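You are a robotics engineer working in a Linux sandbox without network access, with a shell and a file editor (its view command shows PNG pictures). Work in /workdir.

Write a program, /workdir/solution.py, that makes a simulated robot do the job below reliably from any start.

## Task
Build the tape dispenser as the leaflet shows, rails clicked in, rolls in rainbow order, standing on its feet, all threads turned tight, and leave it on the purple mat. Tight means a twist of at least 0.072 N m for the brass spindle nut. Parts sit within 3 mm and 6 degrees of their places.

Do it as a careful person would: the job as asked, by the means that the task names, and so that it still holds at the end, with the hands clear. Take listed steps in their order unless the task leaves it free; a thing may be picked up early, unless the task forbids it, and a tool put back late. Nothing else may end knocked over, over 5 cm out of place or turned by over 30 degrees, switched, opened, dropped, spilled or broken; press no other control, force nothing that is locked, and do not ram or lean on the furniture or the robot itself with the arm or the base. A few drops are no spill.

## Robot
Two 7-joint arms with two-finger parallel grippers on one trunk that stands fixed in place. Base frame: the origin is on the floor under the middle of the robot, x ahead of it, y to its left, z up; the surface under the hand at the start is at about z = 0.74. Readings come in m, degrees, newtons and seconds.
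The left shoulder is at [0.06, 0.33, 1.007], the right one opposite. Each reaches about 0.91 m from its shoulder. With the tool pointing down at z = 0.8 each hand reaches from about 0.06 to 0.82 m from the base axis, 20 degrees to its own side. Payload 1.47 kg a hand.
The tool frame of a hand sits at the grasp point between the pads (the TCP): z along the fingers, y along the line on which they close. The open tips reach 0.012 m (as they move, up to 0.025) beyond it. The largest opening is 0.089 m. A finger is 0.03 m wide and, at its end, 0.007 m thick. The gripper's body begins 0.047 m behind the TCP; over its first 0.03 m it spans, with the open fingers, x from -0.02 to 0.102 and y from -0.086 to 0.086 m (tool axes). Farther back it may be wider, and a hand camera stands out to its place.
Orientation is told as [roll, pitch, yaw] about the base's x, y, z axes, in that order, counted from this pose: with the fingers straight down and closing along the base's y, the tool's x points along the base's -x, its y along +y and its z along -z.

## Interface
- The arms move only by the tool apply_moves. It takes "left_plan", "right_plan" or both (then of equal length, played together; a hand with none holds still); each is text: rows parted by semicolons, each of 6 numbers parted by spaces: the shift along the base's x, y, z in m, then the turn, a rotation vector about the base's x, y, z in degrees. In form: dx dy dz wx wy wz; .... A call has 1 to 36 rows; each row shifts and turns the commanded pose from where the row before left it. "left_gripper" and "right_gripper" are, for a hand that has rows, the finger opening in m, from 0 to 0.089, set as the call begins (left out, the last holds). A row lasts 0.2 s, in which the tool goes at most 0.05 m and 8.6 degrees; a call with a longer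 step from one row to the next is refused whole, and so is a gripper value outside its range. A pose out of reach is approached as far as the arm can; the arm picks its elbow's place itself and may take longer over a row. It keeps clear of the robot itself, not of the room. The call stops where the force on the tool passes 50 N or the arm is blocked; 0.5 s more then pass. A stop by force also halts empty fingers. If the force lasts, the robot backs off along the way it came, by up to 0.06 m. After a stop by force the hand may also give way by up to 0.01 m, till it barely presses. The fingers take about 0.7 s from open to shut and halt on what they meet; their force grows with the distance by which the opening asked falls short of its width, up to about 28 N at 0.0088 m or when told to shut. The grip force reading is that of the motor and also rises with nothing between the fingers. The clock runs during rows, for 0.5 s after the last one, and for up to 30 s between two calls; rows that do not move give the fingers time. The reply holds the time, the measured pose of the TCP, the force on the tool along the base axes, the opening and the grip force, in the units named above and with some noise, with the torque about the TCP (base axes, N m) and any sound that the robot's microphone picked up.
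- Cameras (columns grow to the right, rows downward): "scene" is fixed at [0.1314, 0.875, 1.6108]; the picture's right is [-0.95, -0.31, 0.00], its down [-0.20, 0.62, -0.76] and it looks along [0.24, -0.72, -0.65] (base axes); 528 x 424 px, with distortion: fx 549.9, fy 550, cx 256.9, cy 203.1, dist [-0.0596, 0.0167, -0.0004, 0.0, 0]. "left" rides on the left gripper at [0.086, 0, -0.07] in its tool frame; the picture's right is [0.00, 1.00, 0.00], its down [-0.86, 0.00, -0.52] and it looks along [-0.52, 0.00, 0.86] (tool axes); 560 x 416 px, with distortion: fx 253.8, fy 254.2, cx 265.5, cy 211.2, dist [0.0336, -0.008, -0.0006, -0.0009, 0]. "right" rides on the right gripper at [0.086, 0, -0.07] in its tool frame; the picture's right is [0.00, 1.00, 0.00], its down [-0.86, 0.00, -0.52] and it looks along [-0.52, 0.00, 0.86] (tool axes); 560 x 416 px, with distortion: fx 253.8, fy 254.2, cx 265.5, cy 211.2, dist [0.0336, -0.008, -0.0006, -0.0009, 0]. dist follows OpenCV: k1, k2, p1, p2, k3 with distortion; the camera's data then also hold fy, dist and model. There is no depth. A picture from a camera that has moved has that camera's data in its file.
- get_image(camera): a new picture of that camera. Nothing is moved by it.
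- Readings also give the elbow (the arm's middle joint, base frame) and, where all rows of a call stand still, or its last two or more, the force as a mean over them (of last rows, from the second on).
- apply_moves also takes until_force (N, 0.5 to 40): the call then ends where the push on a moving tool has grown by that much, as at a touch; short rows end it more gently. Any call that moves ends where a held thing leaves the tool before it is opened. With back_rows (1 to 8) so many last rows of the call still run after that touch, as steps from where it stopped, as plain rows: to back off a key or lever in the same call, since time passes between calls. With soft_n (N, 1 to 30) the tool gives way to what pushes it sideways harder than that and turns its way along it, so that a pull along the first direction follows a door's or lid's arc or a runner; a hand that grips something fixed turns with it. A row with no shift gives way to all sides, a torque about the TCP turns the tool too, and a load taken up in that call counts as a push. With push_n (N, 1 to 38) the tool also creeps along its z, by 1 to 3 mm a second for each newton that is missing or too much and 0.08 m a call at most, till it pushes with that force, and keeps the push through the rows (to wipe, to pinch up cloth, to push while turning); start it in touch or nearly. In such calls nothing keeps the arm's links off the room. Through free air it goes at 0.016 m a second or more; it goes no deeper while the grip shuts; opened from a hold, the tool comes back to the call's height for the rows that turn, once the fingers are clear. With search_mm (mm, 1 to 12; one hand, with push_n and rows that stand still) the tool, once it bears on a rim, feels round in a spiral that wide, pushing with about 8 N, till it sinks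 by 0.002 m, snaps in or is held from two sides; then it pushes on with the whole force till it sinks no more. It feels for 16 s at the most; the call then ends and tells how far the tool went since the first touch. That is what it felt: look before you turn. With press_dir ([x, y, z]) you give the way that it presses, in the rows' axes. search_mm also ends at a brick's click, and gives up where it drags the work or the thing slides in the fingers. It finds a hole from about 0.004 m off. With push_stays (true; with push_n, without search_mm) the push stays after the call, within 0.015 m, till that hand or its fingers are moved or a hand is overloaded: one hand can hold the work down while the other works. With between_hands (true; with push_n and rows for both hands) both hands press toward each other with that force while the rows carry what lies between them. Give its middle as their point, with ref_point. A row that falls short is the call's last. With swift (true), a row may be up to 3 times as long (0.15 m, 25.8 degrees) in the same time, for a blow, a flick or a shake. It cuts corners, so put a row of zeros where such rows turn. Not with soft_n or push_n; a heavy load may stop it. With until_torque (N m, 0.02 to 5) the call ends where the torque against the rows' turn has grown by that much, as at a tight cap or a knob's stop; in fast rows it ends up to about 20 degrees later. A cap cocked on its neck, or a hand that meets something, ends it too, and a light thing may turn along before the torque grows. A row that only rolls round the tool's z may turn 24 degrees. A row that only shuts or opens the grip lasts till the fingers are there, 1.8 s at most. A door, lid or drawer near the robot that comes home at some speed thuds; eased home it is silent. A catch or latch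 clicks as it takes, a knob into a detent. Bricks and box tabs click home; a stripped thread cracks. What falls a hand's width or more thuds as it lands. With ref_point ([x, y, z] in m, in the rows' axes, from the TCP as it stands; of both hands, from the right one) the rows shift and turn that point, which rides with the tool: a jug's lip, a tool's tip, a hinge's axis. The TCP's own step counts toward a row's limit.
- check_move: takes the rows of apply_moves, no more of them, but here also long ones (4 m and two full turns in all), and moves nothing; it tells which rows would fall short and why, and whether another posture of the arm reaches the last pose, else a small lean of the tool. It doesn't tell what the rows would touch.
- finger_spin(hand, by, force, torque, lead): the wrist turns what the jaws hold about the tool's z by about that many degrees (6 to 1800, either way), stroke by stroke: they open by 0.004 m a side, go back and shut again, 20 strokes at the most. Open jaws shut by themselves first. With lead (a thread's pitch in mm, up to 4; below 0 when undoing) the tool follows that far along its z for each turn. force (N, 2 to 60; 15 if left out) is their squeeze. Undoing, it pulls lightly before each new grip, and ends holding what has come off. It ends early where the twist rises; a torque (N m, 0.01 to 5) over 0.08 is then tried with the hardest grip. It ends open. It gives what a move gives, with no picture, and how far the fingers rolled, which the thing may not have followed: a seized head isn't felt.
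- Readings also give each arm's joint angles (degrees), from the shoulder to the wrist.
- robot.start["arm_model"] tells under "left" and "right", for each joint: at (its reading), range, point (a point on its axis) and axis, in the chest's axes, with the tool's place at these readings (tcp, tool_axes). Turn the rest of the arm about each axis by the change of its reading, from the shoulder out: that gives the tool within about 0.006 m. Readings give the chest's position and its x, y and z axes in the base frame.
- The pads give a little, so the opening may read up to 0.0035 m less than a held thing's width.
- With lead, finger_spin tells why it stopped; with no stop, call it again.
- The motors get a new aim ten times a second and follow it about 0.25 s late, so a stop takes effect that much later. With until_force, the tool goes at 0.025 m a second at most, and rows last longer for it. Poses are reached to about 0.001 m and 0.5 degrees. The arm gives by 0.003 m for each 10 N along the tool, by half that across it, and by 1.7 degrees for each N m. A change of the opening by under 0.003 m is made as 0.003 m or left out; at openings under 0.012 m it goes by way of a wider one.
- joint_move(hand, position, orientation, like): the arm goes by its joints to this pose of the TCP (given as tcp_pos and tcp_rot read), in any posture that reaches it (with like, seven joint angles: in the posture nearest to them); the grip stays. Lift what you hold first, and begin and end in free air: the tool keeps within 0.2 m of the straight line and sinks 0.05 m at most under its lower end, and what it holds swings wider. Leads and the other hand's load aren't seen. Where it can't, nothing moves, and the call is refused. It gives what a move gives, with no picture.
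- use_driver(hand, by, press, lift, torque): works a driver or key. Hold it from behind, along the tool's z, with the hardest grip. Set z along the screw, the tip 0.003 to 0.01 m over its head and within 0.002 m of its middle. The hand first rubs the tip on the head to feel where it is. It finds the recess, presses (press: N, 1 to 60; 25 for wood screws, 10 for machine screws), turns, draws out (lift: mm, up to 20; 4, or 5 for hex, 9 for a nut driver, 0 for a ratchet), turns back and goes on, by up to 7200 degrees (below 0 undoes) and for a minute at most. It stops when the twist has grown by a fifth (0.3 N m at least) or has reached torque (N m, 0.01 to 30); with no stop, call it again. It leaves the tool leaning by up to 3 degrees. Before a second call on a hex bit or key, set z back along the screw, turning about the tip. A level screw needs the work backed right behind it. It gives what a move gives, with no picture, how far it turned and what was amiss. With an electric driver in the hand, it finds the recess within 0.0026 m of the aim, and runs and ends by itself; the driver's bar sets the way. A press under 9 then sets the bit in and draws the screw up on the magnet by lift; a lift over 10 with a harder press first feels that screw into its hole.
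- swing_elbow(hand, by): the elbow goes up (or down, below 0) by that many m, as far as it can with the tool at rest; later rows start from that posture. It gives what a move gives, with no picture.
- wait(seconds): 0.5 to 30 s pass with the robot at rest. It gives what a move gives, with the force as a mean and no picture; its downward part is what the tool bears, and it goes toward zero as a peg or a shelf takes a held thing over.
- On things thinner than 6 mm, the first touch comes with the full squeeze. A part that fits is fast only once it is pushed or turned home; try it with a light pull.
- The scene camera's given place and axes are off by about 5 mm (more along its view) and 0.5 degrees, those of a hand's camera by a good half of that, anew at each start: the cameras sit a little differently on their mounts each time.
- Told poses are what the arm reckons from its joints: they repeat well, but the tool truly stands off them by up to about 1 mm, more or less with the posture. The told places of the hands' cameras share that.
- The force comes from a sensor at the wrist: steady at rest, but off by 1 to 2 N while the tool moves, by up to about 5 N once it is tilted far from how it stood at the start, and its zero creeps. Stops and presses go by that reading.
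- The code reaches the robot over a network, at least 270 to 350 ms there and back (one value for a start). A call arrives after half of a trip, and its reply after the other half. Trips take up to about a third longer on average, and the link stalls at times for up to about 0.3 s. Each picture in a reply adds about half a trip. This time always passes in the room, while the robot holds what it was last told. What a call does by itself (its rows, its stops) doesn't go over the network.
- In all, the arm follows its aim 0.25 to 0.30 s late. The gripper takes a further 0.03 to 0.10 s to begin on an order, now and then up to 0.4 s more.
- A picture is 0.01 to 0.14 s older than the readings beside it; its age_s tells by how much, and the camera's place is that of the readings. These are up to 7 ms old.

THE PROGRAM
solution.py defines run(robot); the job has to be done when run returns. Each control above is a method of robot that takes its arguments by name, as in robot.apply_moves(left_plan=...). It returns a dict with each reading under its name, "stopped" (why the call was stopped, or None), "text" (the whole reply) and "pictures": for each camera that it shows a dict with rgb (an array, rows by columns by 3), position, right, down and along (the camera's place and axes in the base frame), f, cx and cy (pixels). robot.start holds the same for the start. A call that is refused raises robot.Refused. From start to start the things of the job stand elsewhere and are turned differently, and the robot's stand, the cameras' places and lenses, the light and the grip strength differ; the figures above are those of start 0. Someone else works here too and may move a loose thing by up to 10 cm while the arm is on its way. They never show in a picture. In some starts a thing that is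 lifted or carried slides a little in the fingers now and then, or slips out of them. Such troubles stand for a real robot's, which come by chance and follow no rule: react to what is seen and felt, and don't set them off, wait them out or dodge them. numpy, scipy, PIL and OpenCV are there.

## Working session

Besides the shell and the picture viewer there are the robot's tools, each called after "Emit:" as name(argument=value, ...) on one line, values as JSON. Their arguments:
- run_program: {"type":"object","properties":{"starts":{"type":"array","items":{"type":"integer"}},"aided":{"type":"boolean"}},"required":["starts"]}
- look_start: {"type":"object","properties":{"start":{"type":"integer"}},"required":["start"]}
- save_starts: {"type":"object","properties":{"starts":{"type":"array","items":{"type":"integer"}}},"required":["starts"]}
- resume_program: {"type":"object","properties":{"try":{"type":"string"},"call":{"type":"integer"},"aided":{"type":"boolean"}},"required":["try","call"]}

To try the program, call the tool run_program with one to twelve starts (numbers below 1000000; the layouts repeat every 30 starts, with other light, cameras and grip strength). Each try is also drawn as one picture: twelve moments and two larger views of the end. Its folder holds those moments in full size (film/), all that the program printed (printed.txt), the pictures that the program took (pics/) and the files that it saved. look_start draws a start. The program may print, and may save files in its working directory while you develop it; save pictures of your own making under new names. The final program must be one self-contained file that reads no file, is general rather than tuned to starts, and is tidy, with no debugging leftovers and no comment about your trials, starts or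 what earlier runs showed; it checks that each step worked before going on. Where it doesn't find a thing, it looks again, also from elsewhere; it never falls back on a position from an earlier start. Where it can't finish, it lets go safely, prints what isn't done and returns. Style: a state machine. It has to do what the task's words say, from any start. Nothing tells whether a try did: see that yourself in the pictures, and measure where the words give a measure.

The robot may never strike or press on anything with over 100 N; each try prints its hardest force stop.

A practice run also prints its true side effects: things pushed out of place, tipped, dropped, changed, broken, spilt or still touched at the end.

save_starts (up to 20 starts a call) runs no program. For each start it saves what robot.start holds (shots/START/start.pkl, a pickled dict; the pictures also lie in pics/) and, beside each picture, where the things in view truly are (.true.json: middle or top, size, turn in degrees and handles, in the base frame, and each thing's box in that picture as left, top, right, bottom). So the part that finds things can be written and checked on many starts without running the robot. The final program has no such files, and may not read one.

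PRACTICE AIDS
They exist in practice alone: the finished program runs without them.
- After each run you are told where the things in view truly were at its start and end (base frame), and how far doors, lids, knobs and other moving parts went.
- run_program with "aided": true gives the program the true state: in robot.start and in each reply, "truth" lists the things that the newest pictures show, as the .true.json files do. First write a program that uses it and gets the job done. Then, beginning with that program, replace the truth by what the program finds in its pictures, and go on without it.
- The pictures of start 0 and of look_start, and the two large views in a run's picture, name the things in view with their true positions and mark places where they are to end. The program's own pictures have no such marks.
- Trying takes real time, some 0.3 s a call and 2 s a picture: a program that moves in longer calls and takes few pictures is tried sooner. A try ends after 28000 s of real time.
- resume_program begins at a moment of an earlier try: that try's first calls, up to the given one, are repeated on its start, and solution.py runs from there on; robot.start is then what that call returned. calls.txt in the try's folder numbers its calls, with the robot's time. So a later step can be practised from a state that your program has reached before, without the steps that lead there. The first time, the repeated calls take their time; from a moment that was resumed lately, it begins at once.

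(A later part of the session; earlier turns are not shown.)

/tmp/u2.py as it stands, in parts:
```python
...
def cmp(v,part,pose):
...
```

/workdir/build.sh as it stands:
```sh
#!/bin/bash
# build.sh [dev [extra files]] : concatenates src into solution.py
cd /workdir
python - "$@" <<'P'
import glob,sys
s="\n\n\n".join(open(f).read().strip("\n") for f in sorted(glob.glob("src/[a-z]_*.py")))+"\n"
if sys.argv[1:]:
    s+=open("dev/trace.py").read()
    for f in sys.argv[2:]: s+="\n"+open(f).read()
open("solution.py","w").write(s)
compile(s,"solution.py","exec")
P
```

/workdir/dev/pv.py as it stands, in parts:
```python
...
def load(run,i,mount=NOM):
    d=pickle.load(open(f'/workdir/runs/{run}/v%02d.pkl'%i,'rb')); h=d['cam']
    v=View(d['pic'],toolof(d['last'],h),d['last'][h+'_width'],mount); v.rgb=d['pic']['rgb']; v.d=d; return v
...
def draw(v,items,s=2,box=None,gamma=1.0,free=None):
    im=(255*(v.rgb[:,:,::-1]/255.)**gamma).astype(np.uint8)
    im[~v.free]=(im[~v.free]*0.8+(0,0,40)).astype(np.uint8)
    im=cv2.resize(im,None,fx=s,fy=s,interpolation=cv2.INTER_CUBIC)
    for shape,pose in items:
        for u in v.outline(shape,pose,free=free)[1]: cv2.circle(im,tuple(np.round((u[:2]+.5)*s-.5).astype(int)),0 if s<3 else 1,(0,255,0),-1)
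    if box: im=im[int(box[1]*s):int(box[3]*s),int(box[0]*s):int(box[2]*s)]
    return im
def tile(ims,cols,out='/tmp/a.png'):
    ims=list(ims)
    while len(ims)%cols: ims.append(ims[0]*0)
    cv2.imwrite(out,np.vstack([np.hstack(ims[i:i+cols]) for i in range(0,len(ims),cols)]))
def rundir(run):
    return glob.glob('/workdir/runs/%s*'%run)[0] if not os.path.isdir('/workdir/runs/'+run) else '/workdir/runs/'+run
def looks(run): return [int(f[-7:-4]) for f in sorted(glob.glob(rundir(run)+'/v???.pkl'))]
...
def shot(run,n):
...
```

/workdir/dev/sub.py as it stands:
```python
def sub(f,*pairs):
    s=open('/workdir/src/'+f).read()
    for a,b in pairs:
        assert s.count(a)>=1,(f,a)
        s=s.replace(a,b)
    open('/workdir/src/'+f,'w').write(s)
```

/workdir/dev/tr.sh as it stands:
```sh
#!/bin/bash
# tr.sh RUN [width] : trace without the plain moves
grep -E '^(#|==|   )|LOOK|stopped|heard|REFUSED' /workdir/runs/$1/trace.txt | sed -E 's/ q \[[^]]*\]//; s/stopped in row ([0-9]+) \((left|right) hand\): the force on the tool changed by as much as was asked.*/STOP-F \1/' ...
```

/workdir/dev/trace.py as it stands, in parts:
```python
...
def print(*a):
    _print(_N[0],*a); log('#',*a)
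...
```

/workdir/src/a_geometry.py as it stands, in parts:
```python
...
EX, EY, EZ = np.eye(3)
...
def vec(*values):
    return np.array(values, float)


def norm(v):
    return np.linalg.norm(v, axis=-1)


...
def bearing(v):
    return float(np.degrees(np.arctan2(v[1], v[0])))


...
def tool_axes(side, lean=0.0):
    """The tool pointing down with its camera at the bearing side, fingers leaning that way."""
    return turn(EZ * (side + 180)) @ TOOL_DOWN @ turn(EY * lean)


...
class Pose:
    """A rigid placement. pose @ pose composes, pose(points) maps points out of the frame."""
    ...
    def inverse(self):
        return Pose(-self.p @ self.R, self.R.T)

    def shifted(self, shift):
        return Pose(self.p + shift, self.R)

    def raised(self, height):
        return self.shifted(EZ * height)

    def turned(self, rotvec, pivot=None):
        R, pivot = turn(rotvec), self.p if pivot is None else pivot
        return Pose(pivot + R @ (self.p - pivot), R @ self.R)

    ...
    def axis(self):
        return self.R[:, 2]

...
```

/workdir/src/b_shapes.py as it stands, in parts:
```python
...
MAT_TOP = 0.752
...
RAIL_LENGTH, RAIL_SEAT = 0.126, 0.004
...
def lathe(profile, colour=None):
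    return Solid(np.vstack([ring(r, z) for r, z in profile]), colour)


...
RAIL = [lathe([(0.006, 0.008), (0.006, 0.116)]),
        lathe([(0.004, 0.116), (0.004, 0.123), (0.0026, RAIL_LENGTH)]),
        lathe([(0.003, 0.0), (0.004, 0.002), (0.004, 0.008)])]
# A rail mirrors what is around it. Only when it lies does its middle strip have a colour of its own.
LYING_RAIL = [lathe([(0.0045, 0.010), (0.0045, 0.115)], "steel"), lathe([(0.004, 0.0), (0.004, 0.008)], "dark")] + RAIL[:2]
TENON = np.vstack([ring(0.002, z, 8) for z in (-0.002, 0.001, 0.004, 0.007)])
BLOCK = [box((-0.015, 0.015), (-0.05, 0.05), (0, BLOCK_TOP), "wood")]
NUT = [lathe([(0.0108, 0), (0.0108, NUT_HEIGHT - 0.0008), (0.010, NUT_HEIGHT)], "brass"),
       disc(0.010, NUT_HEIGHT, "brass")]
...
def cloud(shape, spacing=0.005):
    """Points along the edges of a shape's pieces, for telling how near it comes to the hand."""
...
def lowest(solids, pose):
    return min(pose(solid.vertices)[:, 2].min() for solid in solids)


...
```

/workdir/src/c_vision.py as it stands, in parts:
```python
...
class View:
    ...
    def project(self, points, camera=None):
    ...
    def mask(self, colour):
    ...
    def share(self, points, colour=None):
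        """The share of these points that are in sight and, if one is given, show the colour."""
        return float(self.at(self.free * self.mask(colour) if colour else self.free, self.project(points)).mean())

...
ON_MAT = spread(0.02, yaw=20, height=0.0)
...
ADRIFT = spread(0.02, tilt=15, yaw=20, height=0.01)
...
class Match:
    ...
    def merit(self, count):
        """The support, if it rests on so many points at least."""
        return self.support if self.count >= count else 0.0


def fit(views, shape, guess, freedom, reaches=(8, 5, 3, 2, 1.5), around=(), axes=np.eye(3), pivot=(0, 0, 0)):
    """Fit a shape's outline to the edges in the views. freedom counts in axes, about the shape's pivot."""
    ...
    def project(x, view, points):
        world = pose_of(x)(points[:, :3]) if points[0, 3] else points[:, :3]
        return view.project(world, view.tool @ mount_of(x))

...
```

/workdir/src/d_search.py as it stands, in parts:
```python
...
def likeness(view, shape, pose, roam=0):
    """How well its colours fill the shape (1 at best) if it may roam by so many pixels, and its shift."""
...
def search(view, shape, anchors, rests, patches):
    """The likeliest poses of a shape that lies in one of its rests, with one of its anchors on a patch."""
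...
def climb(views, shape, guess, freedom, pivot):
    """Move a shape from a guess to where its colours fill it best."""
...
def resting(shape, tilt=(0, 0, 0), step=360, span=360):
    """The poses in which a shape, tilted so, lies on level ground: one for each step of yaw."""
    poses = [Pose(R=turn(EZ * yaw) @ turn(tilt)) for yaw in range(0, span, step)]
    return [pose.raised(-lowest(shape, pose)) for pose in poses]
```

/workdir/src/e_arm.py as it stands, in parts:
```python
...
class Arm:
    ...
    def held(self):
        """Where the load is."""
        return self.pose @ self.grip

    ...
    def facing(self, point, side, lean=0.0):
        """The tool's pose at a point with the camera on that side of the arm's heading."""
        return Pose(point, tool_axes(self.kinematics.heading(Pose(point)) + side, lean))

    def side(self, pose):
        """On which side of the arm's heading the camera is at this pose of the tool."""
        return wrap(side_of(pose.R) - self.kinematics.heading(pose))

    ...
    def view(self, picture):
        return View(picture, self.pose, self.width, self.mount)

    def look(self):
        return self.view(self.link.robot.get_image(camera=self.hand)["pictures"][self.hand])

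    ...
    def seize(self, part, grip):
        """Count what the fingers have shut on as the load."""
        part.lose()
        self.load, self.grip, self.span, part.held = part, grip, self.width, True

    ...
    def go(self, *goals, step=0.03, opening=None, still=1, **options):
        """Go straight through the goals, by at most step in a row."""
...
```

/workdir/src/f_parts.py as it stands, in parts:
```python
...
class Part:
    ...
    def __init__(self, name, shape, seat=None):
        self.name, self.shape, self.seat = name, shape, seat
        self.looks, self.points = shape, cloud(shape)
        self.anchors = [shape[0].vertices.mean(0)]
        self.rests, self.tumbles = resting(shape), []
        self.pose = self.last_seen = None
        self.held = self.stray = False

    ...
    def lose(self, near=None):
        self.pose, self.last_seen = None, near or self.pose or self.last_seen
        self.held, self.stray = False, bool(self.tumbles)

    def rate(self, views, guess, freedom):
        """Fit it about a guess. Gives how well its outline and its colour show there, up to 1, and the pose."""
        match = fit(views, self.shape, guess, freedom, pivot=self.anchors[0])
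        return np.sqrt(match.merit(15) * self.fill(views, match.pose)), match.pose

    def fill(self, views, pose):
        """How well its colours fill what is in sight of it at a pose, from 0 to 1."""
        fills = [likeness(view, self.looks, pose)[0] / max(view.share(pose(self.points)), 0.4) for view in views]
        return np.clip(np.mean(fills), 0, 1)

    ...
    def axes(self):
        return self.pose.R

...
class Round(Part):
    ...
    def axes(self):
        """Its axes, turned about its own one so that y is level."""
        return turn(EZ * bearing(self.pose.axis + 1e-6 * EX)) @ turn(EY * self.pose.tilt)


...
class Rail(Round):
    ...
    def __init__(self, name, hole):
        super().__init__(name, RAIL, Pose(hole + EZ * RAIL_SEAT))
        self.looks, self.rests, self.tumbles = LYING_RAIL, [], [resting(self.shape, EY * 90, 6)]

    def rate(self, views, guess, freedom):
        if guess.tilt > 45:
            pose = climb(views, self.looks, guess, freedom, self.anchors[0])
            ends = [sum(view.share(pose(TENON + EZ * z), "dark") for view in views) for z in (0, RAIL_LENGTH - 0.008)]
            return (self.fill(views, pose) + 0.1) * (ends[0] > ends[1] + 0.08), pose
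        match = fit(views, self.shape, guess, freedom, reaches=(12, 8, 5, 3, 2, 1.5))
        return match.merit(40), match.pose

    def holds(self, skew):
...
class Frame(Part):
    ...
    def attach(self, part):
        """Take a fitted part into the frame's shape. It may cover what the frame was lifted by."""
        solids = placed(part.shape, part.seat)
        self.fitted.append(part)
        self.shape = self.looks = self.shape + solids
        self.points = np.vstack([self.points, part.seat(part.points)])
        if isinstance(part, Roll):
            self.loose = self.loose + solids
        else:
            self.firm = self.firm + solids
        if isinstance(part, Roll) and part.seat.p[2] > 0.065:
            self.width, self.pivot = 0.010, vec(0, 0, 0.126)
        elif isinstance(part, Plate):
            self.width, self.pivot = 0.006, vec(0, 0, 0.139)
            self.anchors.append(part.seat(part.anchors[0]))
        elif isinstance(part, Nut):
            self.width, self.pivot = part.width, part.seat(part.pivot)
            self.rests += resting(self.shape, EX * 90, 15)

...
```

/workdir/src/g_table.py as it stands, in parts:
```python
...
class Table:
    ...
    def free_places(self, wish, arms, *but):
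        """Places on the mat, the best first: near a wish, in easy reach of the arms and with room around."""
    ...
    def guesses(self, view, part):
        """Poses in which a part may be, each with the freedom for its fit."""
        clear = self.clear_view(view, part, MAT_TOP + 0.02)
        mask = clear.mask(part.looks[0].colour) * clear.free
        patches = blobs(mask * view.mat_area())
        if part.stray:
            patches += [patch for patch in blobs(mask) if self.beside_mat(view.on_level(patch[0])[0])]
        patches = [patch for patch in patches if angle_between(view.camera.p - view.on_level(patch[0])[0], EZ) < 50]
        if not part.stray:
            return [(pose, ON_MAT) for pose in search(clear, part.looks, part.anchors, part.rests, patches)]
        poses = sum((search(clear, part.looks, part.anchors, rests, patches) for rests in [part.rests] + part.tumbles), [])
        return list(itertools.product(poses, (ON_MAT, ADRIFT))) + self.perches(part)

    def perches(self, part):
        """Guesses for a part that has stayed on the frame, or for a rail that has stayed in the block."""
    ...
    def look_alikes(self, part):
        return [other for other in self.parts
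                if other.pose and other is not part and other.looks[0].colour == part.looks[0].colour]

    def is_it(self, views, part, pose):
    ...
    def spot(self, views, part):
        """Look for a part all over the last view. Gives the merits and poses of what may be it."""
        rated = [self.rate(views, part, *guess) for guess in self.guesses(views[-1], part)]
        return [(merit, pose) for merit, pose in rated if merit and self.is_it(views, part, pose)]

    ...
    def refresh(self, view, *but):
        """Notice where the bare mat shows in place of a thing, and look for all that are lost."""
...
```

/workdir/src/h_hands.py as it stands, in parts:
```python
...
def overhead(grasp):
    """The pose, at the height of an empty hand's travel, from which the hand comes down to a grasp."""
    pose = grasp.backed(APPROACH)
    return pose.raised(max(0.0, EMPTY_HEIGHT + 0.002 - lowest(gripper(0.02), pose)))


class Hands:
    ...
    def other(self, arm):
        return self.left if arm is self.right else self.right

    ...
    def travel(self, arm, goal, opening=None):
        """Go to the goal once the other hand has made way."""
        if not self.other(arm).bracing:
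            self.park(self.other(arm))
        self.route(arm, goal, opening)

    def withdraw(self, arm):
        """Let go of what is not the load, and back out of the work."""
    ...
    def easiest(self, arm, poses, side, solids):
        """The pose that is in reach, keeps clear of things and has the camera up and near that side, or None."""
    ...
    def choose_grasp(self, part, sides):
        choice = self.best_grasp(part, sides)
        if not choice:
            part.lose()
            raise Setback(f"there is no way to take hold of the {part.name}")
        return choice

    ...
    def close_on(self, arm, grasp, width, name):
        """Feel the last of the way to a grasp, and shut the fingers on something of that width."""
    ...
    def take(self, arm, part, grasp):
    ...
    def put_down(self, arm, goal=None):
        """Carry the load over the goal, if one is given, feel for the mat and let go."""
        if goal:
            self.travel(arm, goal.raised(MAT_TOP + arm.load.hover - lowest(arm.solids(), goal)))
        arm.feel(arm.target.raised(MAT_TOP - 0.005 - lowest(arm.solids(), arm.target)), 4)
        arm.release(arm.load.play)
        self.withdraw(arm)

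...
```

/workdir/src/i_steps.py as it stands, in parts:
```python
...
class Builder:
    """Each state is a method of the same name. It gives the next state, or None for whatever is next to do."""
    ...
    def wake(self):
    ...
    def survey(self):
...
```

```bash
cd /workdir && grep -n "looks" src/* && python - <<'E'
exec(open('dev/sub.py').read())
sub('b_shapes.py',
('''# A rail mirrors what is around it. Only when it lies does its middle strip have a colour of its own.
LYING_RAIL = [lathe([(0.0045, 0.010), (0.0045, 0.115)], "steel"), lathe([(0.004, 0.0), (0.004, 0.008)], "dark")] + RAIL[:2]
''','''# A rail mirrors what is around it. Only what faces up has a colour of its own.
LYING_RAIL = [lathe([(0.0055, 0.010), (0.0055, 0.115)], "steel"), lathe([(0.004, 0.0), (0.004, 0.008)], "dark"), RAIL[1]]
STANDING_RAIL = [lathe([(0.006, 0.115), (0.006, 0.117), (0.003, RAIL_LENGTH)], "steel")]
'''))
sub('f_parts.py',
('''        self.looks, self.points = shape, cloud(shape)
''','''        self.colour, self.points = shape[0].colour, cloud(shape)
'''),
('''    def rate(self, views, guess, freedom):
        """Fit it about a guess.''','''    def marks(self, pose):
        """The coloured pieces by which it is known at such a pose, and where a patch of them has its middle."""
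        return self.shape, self.anchors

    def rate(self, views, guess, freedom):
        """Fit it about a guess.'''),
('''        fills = [likeness(view, self.looks, pose)[0] / max(view.share(pose(self.points)), 0.4) for view in views]
''','''        marks = self.marks(pose)[0]
        fills = [likeness(view, marks, pose)[0] / max(view.share(pose(self.points)), 0.4) for view in views]
'''),
('''        self.looks, self.rests, self.tumbles = LYING_RAIL, [], [resting(self.shape, EY * 90, 6)]

    def rate(self, views, guess, freedom):
        if guess.tilt > 45:
            pose = climb(views, self.looks, guess, freedom, self.anchors[0])
            ends = [sum(view.share(pose(TENON + EZ * z), "dark") for view in views) for z in (0, RAIL_LENGTH - 0.008)]
            return (self.fill(views, pose) + 0.1) * (ends[0] > ends[1] + 0.08), pose
        match = fit(views, self.shape, guess, freedom, reaches=(12, 8, 5, 3, 2, 1.5))
        return match.merit(40), match.pose
''','''        self.colour, self.tumbles = "steel", [resting(self.shape, EY * 90, 6)]

    def marks(self, pose):
        return (LYING_RAIL, self.anchors) if pose.tilt > 45 else (STANDING_RAIL, [EZ * 0.119])

    def rate(self, views, guess, freedom):
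        """A lying rail has no outline to go by. Its dark tenon tells which end is which."""
        if guess.tilt < 45:
            return super().rate(views, guess, freedom)
        pose = climb(views, LYING_RAIL, guess, freedom, self.anchors[0])
        ends = [sum(view.share(pose(TENON + EZ * z), "dark") for view in views) for z in (0, RAIL_LENGTH - 0.008)]
        return self.fill(views, pose) * (ends[0] > ends[1] + 0.08), pose
'''),
('''self.shape = self.looks = self.shape + solids''','''self.shape = self.shape + solids'''))
sub('g_table.py',
('''clear.mask(part.looks[0].colour)''','''clear.mask(part.colour)'''),
('''        if not part.stray:
            return [(pose, ON_MAT) for pose in search(clear, part.looks, part.anchors, part.rests, patches)]
        poses = sum((search(clear, part.looks, part.anchors, rests, patches) for rests in [part.rests] + part.tumbles), [])
        return list(itertools.product(poses, (ON_MAT, ADRIFT))) + self.perches(part)
''','''        ways = [part.rests] + (part.tumbles if part.stray else [])
        poses = sum((search(clear, *part.marks(rests[0]), rests, patches) for rests in ways), [])
        if part.stray:
            return list(itertools.product(poses, (ON_MAT, ADRIFT))) + self.perches(part)
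        return [(pose, ON_MAT) for pose in poses]
'''),
('''        return [other for other in self.parts
                if other.pose and other is not part and other.looks[0].colour == part.looks[0].colour]
''','''        return [other for other in self.parts if other.pose and other is not part and other.colour == part.colour]
'''))
E
sed -i "s/r.looks\[0\].colour/r.colour/" dev/plan.py
cat > /tmp/w6.py <<'E'
exec(open('/tmp/u2.py').read())
for R,n0,xy in(('024_start9',23,(0.528,-0.12)),('024_start25',70,(0.541,-0.266)),('024_start16',63,(0.459,-0.241)),('024_start13',35,None),('023_start4',20,None),('023_start25',20,None),('023_start9',290,None)):
    for n in [n for n in looks(R) if n>n0][:12]:
        v=shot(R,n); t=v.table; r=[r for r in t.rails if r.stray and r in t.to_fit]
        if not r or v.load: continue
        r=r[0]; r.pose=None; t0=time.time()
        tr=[vec(*xy,0.815)] if xy else [x['centre'] for x in v.d['truth'] if x['name']=='tape rail' and x['tilt']>45]
        rated=sorted(t.spot([v],r),key=lambda e:-e[0]); ok=lambda p: bool(tr) and norm(p(EZ*0.063)-tr[0])<0.006
        vis=v.share(vec(*xy,0.87)[None]) if xy else len(tr)
        if rated or vis: print(R[2:],n,'vis',vis,'%.1fs'%(time.time()-t0),*['%.2f%s t%.0f %s|'%(m,'' if ok(p) else ' FALSE',p.tilt,np.round((p(EZ*0.063)-tr[0])*1000,1) if tr else p.p) for m,p in rated[:3]])
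E
python /tmp/w6.py
```

```text
src/f_parts.py:36:        self.looks, self.points = shape, cloud(shape)
src/f_parts.py:57:        fills = [likeness(view, self.looks, pose)[0] / max(view.share(pose(self.points)), 0.4) for view in views]
src/f_parts.py:110:        self.looks, self.rests, self.tumbles = LYING_RAIL, [], [resting(self.shape, EY * 90, 6)]
src/f_parts.py:114:            pose = climb(views, self.looks, guess, freedom, self.anchors[0])
src/f_parts.py:172:        self.shape = self.looks = self.shape + solids
src/g_table.py:97:        mask = clear.mask(part.looks[0].colour) * clear.free
src/g_table.py:103:            return [(pose, ON_MAT) for pose in search(clear, part.looks, part.anchors, part.rests, patches)]
src/g_table.py:104:        poses = sum((search(clear, part.looks, part.anchors, rests, patches) for rests in [part.rests] + part.tumbles), [])
src/g_table.py:119:                if other.pose and other is not part and other.looks[0].colour == part.looks[0].colour]
src/g_table.py:122:        """Whether what looks like a part is no other one."""
4_start9 28 vis 1.0 0.7s 1.00 t0 [-0.5  0.1  0. ]| 0.94 t0 [-0.4  0.1  5.3]|
4_start9 30 vis 1.0 0.5s 0.74 t0 [-0.7  0.7  0. ]|
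4_start9 32 vis 1.0 0.4s 0.95 t0 [-0.3 -0.2  0. ]| 0.91 t0 [-0.3  0.7 -2.9]|
4_start9 34 vis 1.0 0.8s 0.86 t0 [0.2 0.3 0. ]| 0.81 t2 [ 2.7  0.5 -0.3]|
4_start9 42 vis 1.0 0.3s 0.72 t0 [-1.  -0.2  0. ]| 0.67 t1 [-1.5 -0.9 -0.6]| 0.67 t1 [-1.  -0.2  1.2]|
4_start9 44 vis 1.0 0.7s
4_start9 50 vis 1.0 0.2s 0.96 t0 [-0.5 -0.3  0. ]| 0.91 t2 [-0.4 -1.  -3.8]|
4_start25 72 vis 1.0 0.9s 1.00 t0 [-0.6  0.4  0. ]| 0.94 t0 [-0.4  0.4  4.2]|
4_start25 74 vis 1.0 0.2s 0.80 t0 [-0.3  0.4  0. ]| 0.75 t3 [ 0.7  3.3 -0.2]|
4_start25 76 vis 1.0 0.2s 0.80 t0 [ 0.3 -0.5  0. ]| 0.78 t1 [ 0.2  1.4 -1.3]|
4_start25 78 vis 1.0 0.4s 0.87 t0 [-0.1  0.3  0. ]| 0.82 t4 [ 2.7  0.5 -2.1]|
4_start25 86 vis 1.0 0.3s 0.76 FALSE t5 [-73.6 -87.5   1. ]| 0.70 t0 [-1.4 -0.   0. ]| 0.67 t2 [ 0.5  0.5 -0.5]|
4_start25 88 vis 1.0 0.7s
4_start25 92 vis 1.0 0.2s 0.83 t0 [-0.7  0.9  0. ]| 0.79 t1 [-0.1  1.   0.4]|
4_start16 65 vis 1.0 0.6s 1.00 t0 [ 0.2 -0.2  0. ]| 0.94 t0 [ 0.1 -0.3  5.4]|
4_start16 67 vis 1.0 0.3s 0.84 t0 [0.8 0.3 0. ]| 0.81 t1 [ 0.8  0.4 -0.2]|
4_start16 69 vis 1.0 0.2s 0.81 t0 [ 1.1 -0.2  0. ]| 0.79 t1 [ 1.1  1.  -1.1]|
4_start16 71 vis 1.0 0.9s 0.69 t1 [1.5 0.3 0.4]| 0.69 t0 [ 0.2 -0.   0. ]|
4_start16 77 vis 1.0 0.2s 0.74 t1 [0.9 0.2 0.4]| 0.72 t0 [ 1.2 -0.7  0. ]|
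4_start16 79 vis 1.0 0.5s 0.78 t0 [1.1 0.9 0. ]| 0.76 t2 [ 1.   1.1 -1. ]|
4_start16 83 vis 1.0 0.2s 0.83 t0 [0.7 0.3 0. ]| 0.81 t1 [ 0.7  0.4 -0.6]|
4_start13 38 vis 1 1.1s 0.94 t90 [-0.1 -1.7  0. ]| 0.88 t90 [-0.3 -1.4 -0.4]|
4_start13 40 vis 1 0.8s 0.91 t90 [-0.3 -2.   0. ]| 0.85 t89 [-1.4 -1.8  0.5]|
4_start13 42 vis 1 0.8s 0.93 t90 [-0.7 -1.6  0. ]| 0.87 t90 [-1.1 -1.9  0.8]|
4_start13 44 vis 1 0.9s 0.82 t90 [-1.6 -0.8  0. ]| 0.77 t89 [-1.5 -0.8 -0.6]|
4_start13 46 vis 1 1.0s 0.90 t90 [-1.  -1.1  0. ]| 0.85 t90 [-1.1 -1.   0.3]|
4_start13 48 vis 1 0.9s 0.82 t90 [-2.1 -0.6  0. ]| 0.77 t89 [-1.  -0.8  0.2]|
4_start13 75 vis 1 0.9s 1.00 t90 [-0.9 -2.   0. ]| 0.94 t89 [-1.1 -2.  -0. ]|
4_start13 77 vis 1 0.6s 0.97 t90 [-0.7 -2.   0. ]| 0.91 t90 [-0.9 -2.2 -0.3]|
4_start13 79 vis 1 0.8s 0.81 t90 [-1.9 -2.3  0. ]| 0.81 t90 [-3.4 -1.6  0. ]| 0.76 t89 [-2.1 -2.2 -0.3]|
4_start13 89 vis 1 0.9s 0.98 t90 [ 0.7 -2.1  0. ]| 0.97 t90 [ 0.5 -2.2  0. ]| 0.92 t90 [ 0.7 -2.2 -0. ]|
3_start4 26 vis 1 1.1s 0.85 t90 [ 1.4 -1.9  0. ]|
3_start4 28 vis 1 0.7s 0.77 t89 [-1.  -0.8  0.2]| 0.75 t90 [-0.2 -1.1  0.1]|
3_start4 30 vis 1 0.9s 0.79 t90 [ 1.2 -1.   0. ]| 0.76 t90 [-0.4 -0.7  0. ]| 0.71 t90 [-0.9 -1.1 -0. ]|
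3_start4 56 vis 1 1.3s 0.98 t90 [-0.9 -0.7  0. ]| 0.98 t90 [-0.8 -0.9  0. ]| 0.92 t90 [-0.6 -0.7  0.6]|
3_start4 58 vis 1 0.7s 0.85 t90 [-1.8  0.6  0. ]| 0.85 t90 [-0.6 -1.3  0. ]| 0.80 t90 [-2.   0.6 -0. ]|
3_start4 60 vis 1 0.8s 0.84 t90 [-0.9  0.5  0. ]| 0.82 t90 [-0.7 -0.2  0. ]| 0.78 t90 [-0.6 -0.   0.2]|
3_start25 26 vis 1 2.1s 0.80 t90 [0.1 0.3 0. ]| 0.79 t90 [1.1 0.1 0. ]| 0.74 t90 [ 1.3  0.5 -0. ]|
3_start25 28 vis 1 2.0s 0.85 t90 [ 0.3 -0.3  0. ]| 0.84 t90 [-0.9  0.   0. ]| 0.79 t90 [-0.7 -0.3 -0. ]|
3_start25 30 vis 1 1.9s 0.82 t90 [-0.8  0.2  0. ]| 0.82 t90 [-0.1  0.3  0. ]| 0.76 t91 [-0.4 -0.1 -0.7]|
3_start25 40 vis 1 0.6s 0.88 t90 [ 0.4 -0.1  0. ]| 0.79 t90 [ 0.4 -0.4  0.1]|
3_start25 42 vis 1 0.7s 0.93 t90 [ 0.7 -0.   0. ]| 0.87 t91 [ 1.2 -0.2  0.1]|
3_start25 44 vis 1 1.1s 0.83 t90 [2.6 0.5 0. ]| 0.76 t92 [ 3.5 -0.1 -1.1]|
3_start25 54 vis 1 0.7s 0.90 t90 [-0.1  0.3  0. ]| 0.83 t90 [-0.2  0.3  0.2]|
3_start25 56 vis 1 0.7s 0.92 t90 [-0.   0.6  0. ]| 0.86 t90 [0.2 0.5 0.5]|
3_start25 58 vis 1 1.0s 0.81 t90 [1.8 0.1 0. ]| 0.75 t91 [ 1.8  0.3 -0.1]|
3_start25 68 vis 1 0.7s 0.88 t90 [-1.7 -0.7  0. ]| 0.86 t90 [-0.9 -0.9  0.1]|
3_start25 70 vis 1 0.7s 0.90 t90 [-0.3 -0.3  0. ]| 0.84 t91 [ 0.1 -0.4  0.2]|
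3_start25 72 vis 1 1.1s 0.82 t90 [ 0.8 -0.3  0. ]| 0.75 t91 [ 1.6 -0.5  0.2]|
3_start9 295 vis 1 0.6s 0.96 t90 [-0.9  0.5  0. ]| 0.90 t88 [-0.6  0.5 -0. ]|
3_start9 298 vis 1 0.1s
3_start9 300 vis 1 0.1s
3_start9 302 vis 1 0.6s 0.92 t90 [ 1.2 -0.1  0. ]| 0.86 t91 [0.9 0.3 0.1]|
3_start9 305 vis 1 0.6s 0.91 t90 [1.2 0.8 0. ]| 0.85 t90 [ 1.2  0.6 -0.1]|
3_start9 308 vis 1 0.0s
3_start9 311 vis 1 0.1s
3_start9 314 vis 1 0.2s
3_start9 316 vis 1 0.0s
3_start9 319 vis 1 0.1s
3_start9 322 vis 1 0.4s
```

```bash
cd /workdir && cat > /tmp/w7.py <<'E'
exec(open('/tmp/u2.py').read())
ims=[]
for R in sorted(os.listdir('runs')):
    if R<'018': continue
    for n in looks(R):
        d=pickle.load(open(rundir(R)+'/v%03d.pkl'%n,'rb'))
        T=[x for x in d.get('truth') or [] if x['name']=='brass spindle nut' and x.get('tilt',0)>30]
        if T and 'state' in d and R>='021':
            v=shot(R,n); c=v.project(np.array(T[0]['centre'])); print(R,n,T[0])
            x0=int(np.clip(c[0]-30,0,500)); y0=int(np.clip(c[1]-30,0,356))
            ims.append(cv2.resize(v.rgb[y0:y0+60,x0:x0+60,::-1],None,fx=4,fy=4,interpolation=cv2.INTER_CUBIC))
tile(ims[:16],8)
E
python /tmp/w7.py | head -20
```

```text
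021_start1 294 {'name': 'brass spindle nut', 'centre': [0.303, -0.224, 0.781], 'size': [0.022, 0.021, 0.014], 'yaw': 140.0, 'tilt': 90, 'foot_top_z': [0.767, 0.796]}
022_start11 330 {'name': 'brass spindle nut', 'centre': [0.46, -0.019, 0.782], 'size': [0.022, 0.021, 0.014], 'yaw': 0.0, 'tilt': 90, 'foot_top_z': [0.766, 0.797]}
022_start14 336 {'name': 'brass spindle nut', 'centre': [0.457, -0.148, 0.782], 'size': [0.022, 0.021, 0.014], 'yaw': 156.0, 'tilt': 90, 'foot_top_z': [0.766, 0.797]}
022_start14 338 {'name': 'brass spindle nut', 'centre': [0.457, -0.148, 0.782], 'size': [0.022, 0.021, 0.014], 'yaw': 156.0, 'tilt': 90, 'foot_top_z': [0.766, 0.797]}
022_start14 340 {'name': 'brass spindle nut', 'centre': [0.457, -0.148, 0.782], 'size': [0.022, 0.021, 0.014], 'yaw': 156.0, 'tilt': 90, 'foot_top_z': [0.766, 0.797]}
022_start20 297 {'name': 'brass spindle nut', 'centre': [0.476, -0.125, 0.781], 'size': [0.022, 0.021, 0.014], 'yaw': -3.0, 'tilt': 90, 'foot_top_z': [0.77, 0.793]}
022_start29 338 {'name': 'brass spindle nut', 'centre': [0.527, -0.116, 0.763], 'size': [0.022, 0.021, 0.014], 'yaw': 109.0, 'tilt': 90, 'foot_top_z': [0.752, 0.773]}
022_start29 340 {'name': 'brass spindle nut', 'centre': [0.527, -0.116, 0.763], 'size': [0.022, 0.021, 0.014], 'yaw': 109.0, 'tilt': 90, 'foot_top_z': [0.752, 0.773]}
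022_start3 352 {'name': 'brass spindle nut', 'centre': [0.391, -0.17, 0.781], 'size': [0.022, 0.021, 0.014], 'yaw': 148.0, 'tilt': 90, 'foot_top_z': [0.766, 0.797]}
022_start3 354 {'name': 'brass spindle nut', 'centre': [0.391, -0.17, 0.781], 'size': [0.022, 0.021, 0.014], 'yaw': 148.0, 'tilt': 90, 'foot_top_z': [0.766, 0.797]}
022_start3 357 {'name': 'brass spindle nut', 'centre': [0.391, -0.17, 0.781], 'size': [0.022, 0.021, 0.014], 'yaw': 148.0, 'tilt': 90, 'foot_top_z': [0.766, 0.797]}
022_start3 359 {'name': 'brass spindle nut', 'centre': [0.391, -0.17, 0.781], 'size': [0.022, 0.021, 0.014], 'yaw': 148.0, 'tilt': 90, 'foot_top_z': [0.766, 0.797]}
022_start3 361 {'name': 'brass spindle nut', 'centre': [0.391, -0.17, 0.781], 'size': [0.022, 0.021, 0.014], 'yaw': 148.0, 'tilt': 90, 'foot_top_z': [0.766, 0.797]}
022_start3 363 {'name': 'brass spindle nut', 'centre': [0.391, -0.17, 0.781], 'size': [0.022, 0.021, 0.014], 'yaw': 148.0, 'tilt': 90, 'foot_top_z': [0.766, 0.797]}
022_start3 365 {'name': 'brass spindle nut', 'centre': [0.391, -0.17, 0.781], 'size': [0.022, 0.021, 0.014], 'yaw': 148.0, 'tilt': 90, 'foot_top_z': [0.766, 0.797]}
022_start8 318 {'name': 'brass spindle nut', 'centre': [0.512, -0.067, 0.781], 'size': [0.022, 0.021, 0.014], 'yaw': 167.0, 'tilt': 90, 'foot_top_z': [0.766, 0.797]}
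```

View /tmp/a.png

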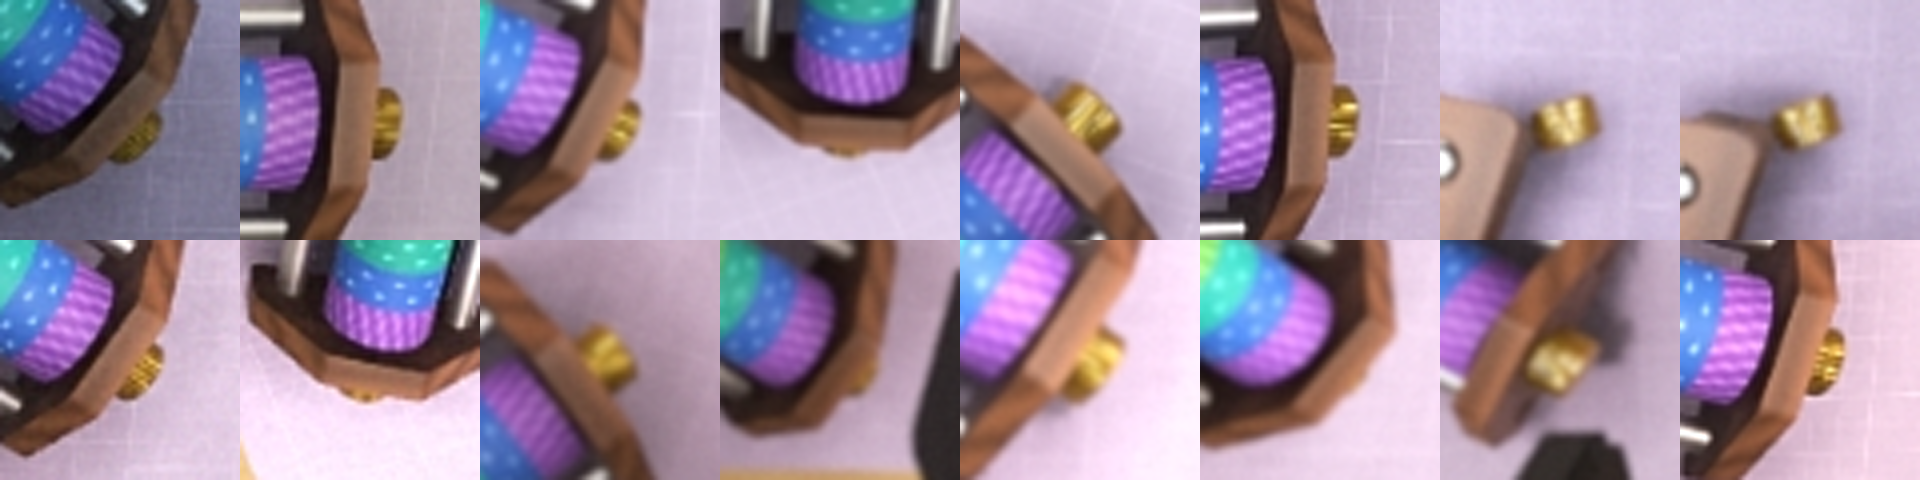

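```bash
cd /workdir
cat > dev/e12.py <<'E'
def run(robot):
    b=Builder(robot); b.wake(); b.survey(); t=b.table; H=b.hands; nut=t.nut; arm=b.right
    def put(lean):
        solids=arm.solids(arm.width+nut.play)
        for point in t.free_places(arm.held.p,H.arms)[:100:4]:
            tools=[arm.facing(point,s,lean) for s in(-90,90)]
            tools=[x.shifted(point-(x@arm.grip)(nut.anchors[0])) for x in tools]
            tools=[x.raised(MAT_TOP-lowest(solids,x)) for x in tools]
            g=H.easiest(arm,tools,arm.side(arm.target),solids)
            if g: return H.put_down(arm,g)
    def around():
        c=nut.last_seen(nut.anchors[0]); print('axis',nut.last_seen.axis)
        H.travel(arm,Pose(vec(c[0]-0.06,c[1],1.02),tool_axes(0,17)),0.036); H.look(arm)
        a=bearing(nut.last_seen.axis)
        for s in(a,a+180,a+90):
            for h in(0.15,0.035):
                p=Pose(vec(c[0],c[1],c[2]+h),tool_axes(s))
                if h>0.1: H.travel(arm,p,0.036)
                else: arm.go(p,still=2)
                v=H.look(arm)
            H.withdraw(arm)
        return v
    nut.skews=(45,); H.take(arm,nut,H.choose_grasp(nut,[(arm,90)])[1]); put(-20); axis=nut.last_seen.axis
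    v=around(); t.refresh(v)
    if nut.pose.axis@axis<0: nut.pose=nut.pose.turned(nut.axes()[:,1]*180,nut.pose(nut.anchors[0]))
    nut.skews=(-90,); g=H.choose_grasp(nut,[(arm,90)])[1]
    H.travel(arm,overhead(g),0.036); nut.lose(); H.close_on(arm,g,nut.width,'nut'); arm.seize(nut,g.inverse()@nut.last_seen); arm.go(arm.target.raised(0.01))
    put(50); around()
E
./build.sh dev dev/e12.py
```

```text
(no output)
```

Emit:
run_program(starts=[4,16], aided=true)

```text
start 4: the program crashed; ended at 27 s after 11 calls; force stops 0; side effects: none; picture: runs/025_start4/film.png
truly, at the start (base frame, m): purple mat top [0.402, -0.011, 0.752], turned -90.0 degrees; dispenser frame middle [0.447, -0.014, 0.822], turned -90.0 degrees; red washi roll middle [0.407, 0.124, 0.759], turned 90.0 degrees; orange washi roll middle [0.492, 0.264, 0.759], turned 90.0 degrees; yellow washi roll middle [0.407, 0.264, 0.759], turned 90.0 degrees; green washi roll middle [0.492, 0.124, 0.759], turned 90.0 degrees; teal washi roll middle [0.492, 0.194, 0.759], turned 90.0 degrees; blue washi roll middle [0.407, 0.334, 0.759], turned 90.0 degrees; purple washi roll middle [0.492, 0.334, 0.759], turned 90.0 degrees; end plate middle [0.397, -0.194, 0.758], turned -90.0 degrees; tape rail middle [0.517, -0.233, 0.819], turned 90.0 degrees; tape rail middle [0.517, -0.289, 0.819], turned 90.0 degrees; brass spindle nut middle [0.407, -0.311, 0.759], turned 90.0 degrees; purple project board middle [0.402, -0.011, 0.764], turned -90.0 degrees; black washi roll middle [0.407, 0.194, 0.759], turned 90.0 degrees; dispenser leaflet middle [0.76, -0.104, 0.873], turned -87.0 degrees
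truly, at the end (base frame, m): purple mat top [0.402, -0.011, 0.752], turned -90.0 degrees; dispenser frame middle [0.447, -0.014, 0.822], turned -90.0 degrees; red washi roll middle [0.407, 0.124, 0.759], turned 90.0 degrees; orange washi roll middle [0.492, 0.264, 0.759], turned 90.0 degrees; yellow washi roll middle [0.407, 0.264, 0.759], turned 90.0 degrees; green washi roll middle [0.492, 0.124, 0.759], turned 90.0 degrees; teal washi roll middle [0.492, 0.194, 0.759], turned 90.0 degrees; blue washi roll middle [0.407, 0.334, 0.759], turned 90.0 degrees; purple washi roll middle [0.492, 0.334, 0.759], turned 90.0 degrees; end plate middle [0.397, -0.194, 0.758], turned -90.0 degrees; tape rail middle [0.517, -0.233, 0.819], turned 90.0 degrees; tape rail middle [0.517, -0.289, 0.819], turned 90.0 degrees; brass spindle nut middle [0.407, -0.311, 0.759], turned 90.0 degrees; black washi roll middle [0.407, 0.194, 0.759], turned 90.0 degrees; purple project board middle [0.402, -0.011, 0.764], turned -90.0 degrees; dispenser leaflet middle [0.76, -0.104, 0.873], turned -87.0 degrees
Traceback (most recent call last):
  File "solution.py", line 1932, in run
    nut.skews=(45,); H.take(arm,nut,H.choose_grasp(nut,[(arm,90)])[1]); put(-20); axis=nut.last_seen.axis
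                     ~~~~~~^^^^^^^^^^^^^^^^^^^^^^^^^^^^^^^^^^^^^^^^^^^
  File "solution.py", line 1388, in take
    grasp = self.reach_for(arm, part, grasp)
  File "solution.py", line 1369, in reach_for
    self.table.follow(views[-3:], part)
    ~~~~~~~~~~~~~~~~~^^^^^^^^^^^^^^^^^^
  File "solution.py", line 1235, in follow
    raise Setback(f"the {part.name} is not where it was")
<run_path>.Setback: the nut is not where it was

start 16: the program crashed; ended at 29 s after 13 calls; force stops 0; side effects: none; picture: runs/025_start16/film.png
truly, at the start (base frame, m): purple mat top [0.475, -0.135, 0.752], turned -89.0 degrees; dispenser frame middle [0.52, -0.137, 0.822], turned -89.0 degrees; red washi roll middle [0.479, 0.001, 0.759], turned 91.0 degrees; orange washi roll middle [0.562, 0.142, 0.759], turned 91.0 degrees; yellow washi roll middle [0.477, 0.141, 0.759], turned 91.0 degrees; green washi roll middle [0.564, 0.002, 0.759], turned 91.0 degrees; teal washi roll middle [0.563, 0.072, 0.759], turned 91.0 degrees; blue washi roll middle [0.476, 0.21, 0.759], turned 91.0 degrees; purple washi roll middle [0.561, 0.212, 0.759], turned 91.0 degrees; end plate middle [0.473, -0.318, 0.758], turned -89.0 degrees; tape rail middle [0.593, -0.355, 0.819], turned 91.0 degrees; tape rail middle [0.594, -0.411, 0.819], turned 91.0 degrees; brass spindle nut middle [0.484, -0.434, 0.759], turned 91.0 degrees; purple project board middle [0.475, -0.135, 0.764], turned -89.0 degrees; black washi roll middle [0.478, 0.071, 0.759], turned 91.0 degrees
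truly, at the end (base frame, m): purple mat top [0.475, -0.135, 0.752], turned -89.0 degrees; dispenser frame middle [0.52, -0.137, 0.822], turned -89.0 degrees; red washi roll middle [0.479, 0.001, 0.759], turned 91.0 degrees; orange washi roll middle [0.562, 0.142, 0.759], turned 91.0 degrees; yellow washi roll middle [0.477, 0.141, 0.759], turned 91.0 degrees; green washi roll middle [0.564, 0.002, 0.759], turned 91.0 degrees; teal washi roll middle [0.563, 0.072, 0.759], turned 91.0 degrees; blue washi roll middle [0.476, 0.21, 0.759], turned 91.0 degrees; purple washi roll middle [0.561, 0.212, 0.759], turned 91.0 degrees; end plate middle [0.473, -0.318, 0.758], turned -89.0 degrees; tape rail middle [0.593, -0.355, 0.819], turned 91.0 degrees; tape rail middle [0.594, -0.411, 0.819], turned 91.0 degrees; brass spindle nut middle [0.484, -0.434, 0.759], turned 91.0 degrees; letter b peg middle [0.628, -0.713, 0.764], turned -180.0 degrees; letter e peg middle [0.67, -0.692, 0.764], turned 0.0 degrees; purple project board middle [0.475, -0.135, 0.764], turned -89.0 degrees
Traceback (most recent call last):
  File "solution.py", line 1932, in run
    nut.skews=(45,); H.take(arm,nut,H.choose_grasp(nut,[(arm,90)])[1]); put(-20); axis=nut.last_seen.axis
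                     ~~~~~~^^^^^^^^^^^^^^^^^^^^^^^^^^^^^^^^^^^^^^^^^^^
  File "solution.py", line 1388, in take
    grasp = self.reach_for(arm, part, grasp)
  File "solution.py", line 1369, in reach_for
    self.table.follow(views[-3:], part)
    ~~~~~~~~~~~~~~~~~^^^^^^^^^^^^^^^^^^
  File "solution.py", line 1235, in follow
    raise Setback(f"the {part.name} is not where it was")
<run_path>.Setback: the nut is not where it was
```

```bash
cd /workdir && cat > /tmp/w8.py <<'E'
exec(open('/tmp/u2.py').read())
ims=[]
for R in('025_start4','025_start16'):
    for n in looks(R)[-2:]:
        v=shot(R,n); t=v.table; p=t.nut.pose
        if p:
            m=fit([v],NUT,p,ON_MAT,pivot=t.nut.anchors[0]); print(R,n,m.support,m.count,t.nut.fill([v],m.pose),cmp(v,t.nut,m.pose),v.share(p(t.nut.points)))
        ims.append(draw(v,[(NUT,p)] if p else [],1.5))
tile(ims,2)
E
python /tmp/w8.py; dev/tr.sh 025_start4
```

```text
025_start4 11 0.7 60 0.0 err [ 0.1 -0.2  0. ] tilt 0/0.0 1.0
025_start16 11 0.7704918032786885 61 0.5719557404518127 err [-0.   0.2  0. ] tilt 0/0.0 1.0
025_start16 13 0.7 110 0.06523958593606949 err [0.  1.4 0. ] tilt 0/0.0 1.0
== WAKE after call 0 t0 cpu 1
   calibrate 1.00 238 [-2.  -1.2  5.6] [ 0.1  -0.04  0.04]
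   calibrate 0.98 247 [ 2.1  0.6 -0.2] [0.09 0.06 0.01]
== SURVEY after call 4 t11 cpu 1
6 LOOK left None 
   settle frame True 0.99 0.99  [ 0.4482 -0.0122  0.752 ] err [-1.2  1.2 -0.5] tilt 0/0.0 yaw 0.0/0.1
   settle red roll True 0.96  [0.4085 0.1233 0.752 ] err [-1.5  0.7 -0.5] tilt 0/0.0
   settle orange roll True 0.95 0.74  [0.4936 0.2637 0.752 ] err [-1.6  0.3 -0.5] tilt 0/0.0
   settle yellow roll True 0.90  [0.4085 0.2638 0.752 ] err [-1.5  0.2 -0.5] tilt 0/0.0
   settle green roll True 0.95  [0.4934 0.1235 0.752 ] err [-1.4  0.5 -0.5] tilt 0/0.0
   settle teal roll True 0.97  [0.4938 0.1935 0.752 ] err [-1.8  0.5 -0.5] tilt 0/0.0
   settle blue roll True 0.93  [0.4086 0.3336 0.752 ] err [-1.6  0.4 -0.5] tilt 0/0.0
   settle purple roll True 0.84  [0.4935 0.3336 0.752 ] err [-1.5  0.4 -0.5] tilt 0/0.0
   settle black roll True 0.82  [0.4088 0.1936 0.752 ] err [-1.8  0.4 -0.5] tilt 0/0.0
9 LOOK right None 
   settle rail block True 0.90  [ 0.518  -0.2616  0.752 ] (unseen)
   settle end plate True 0.91 0.90  [ 0.3981 -0.191   0.752 ] err [-1.2 -0.   0. ] tilt 0/0.0 yaw 0.0/0.2
   settle nut True 0.96  [ 0.4079 -0.3114  0.752 ] err [-1.   0.4  0. ] tilt 0/0.0
11 LOOK right None 
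   settle nut False 0.00 raw 0.00  
   LOSE nut
```

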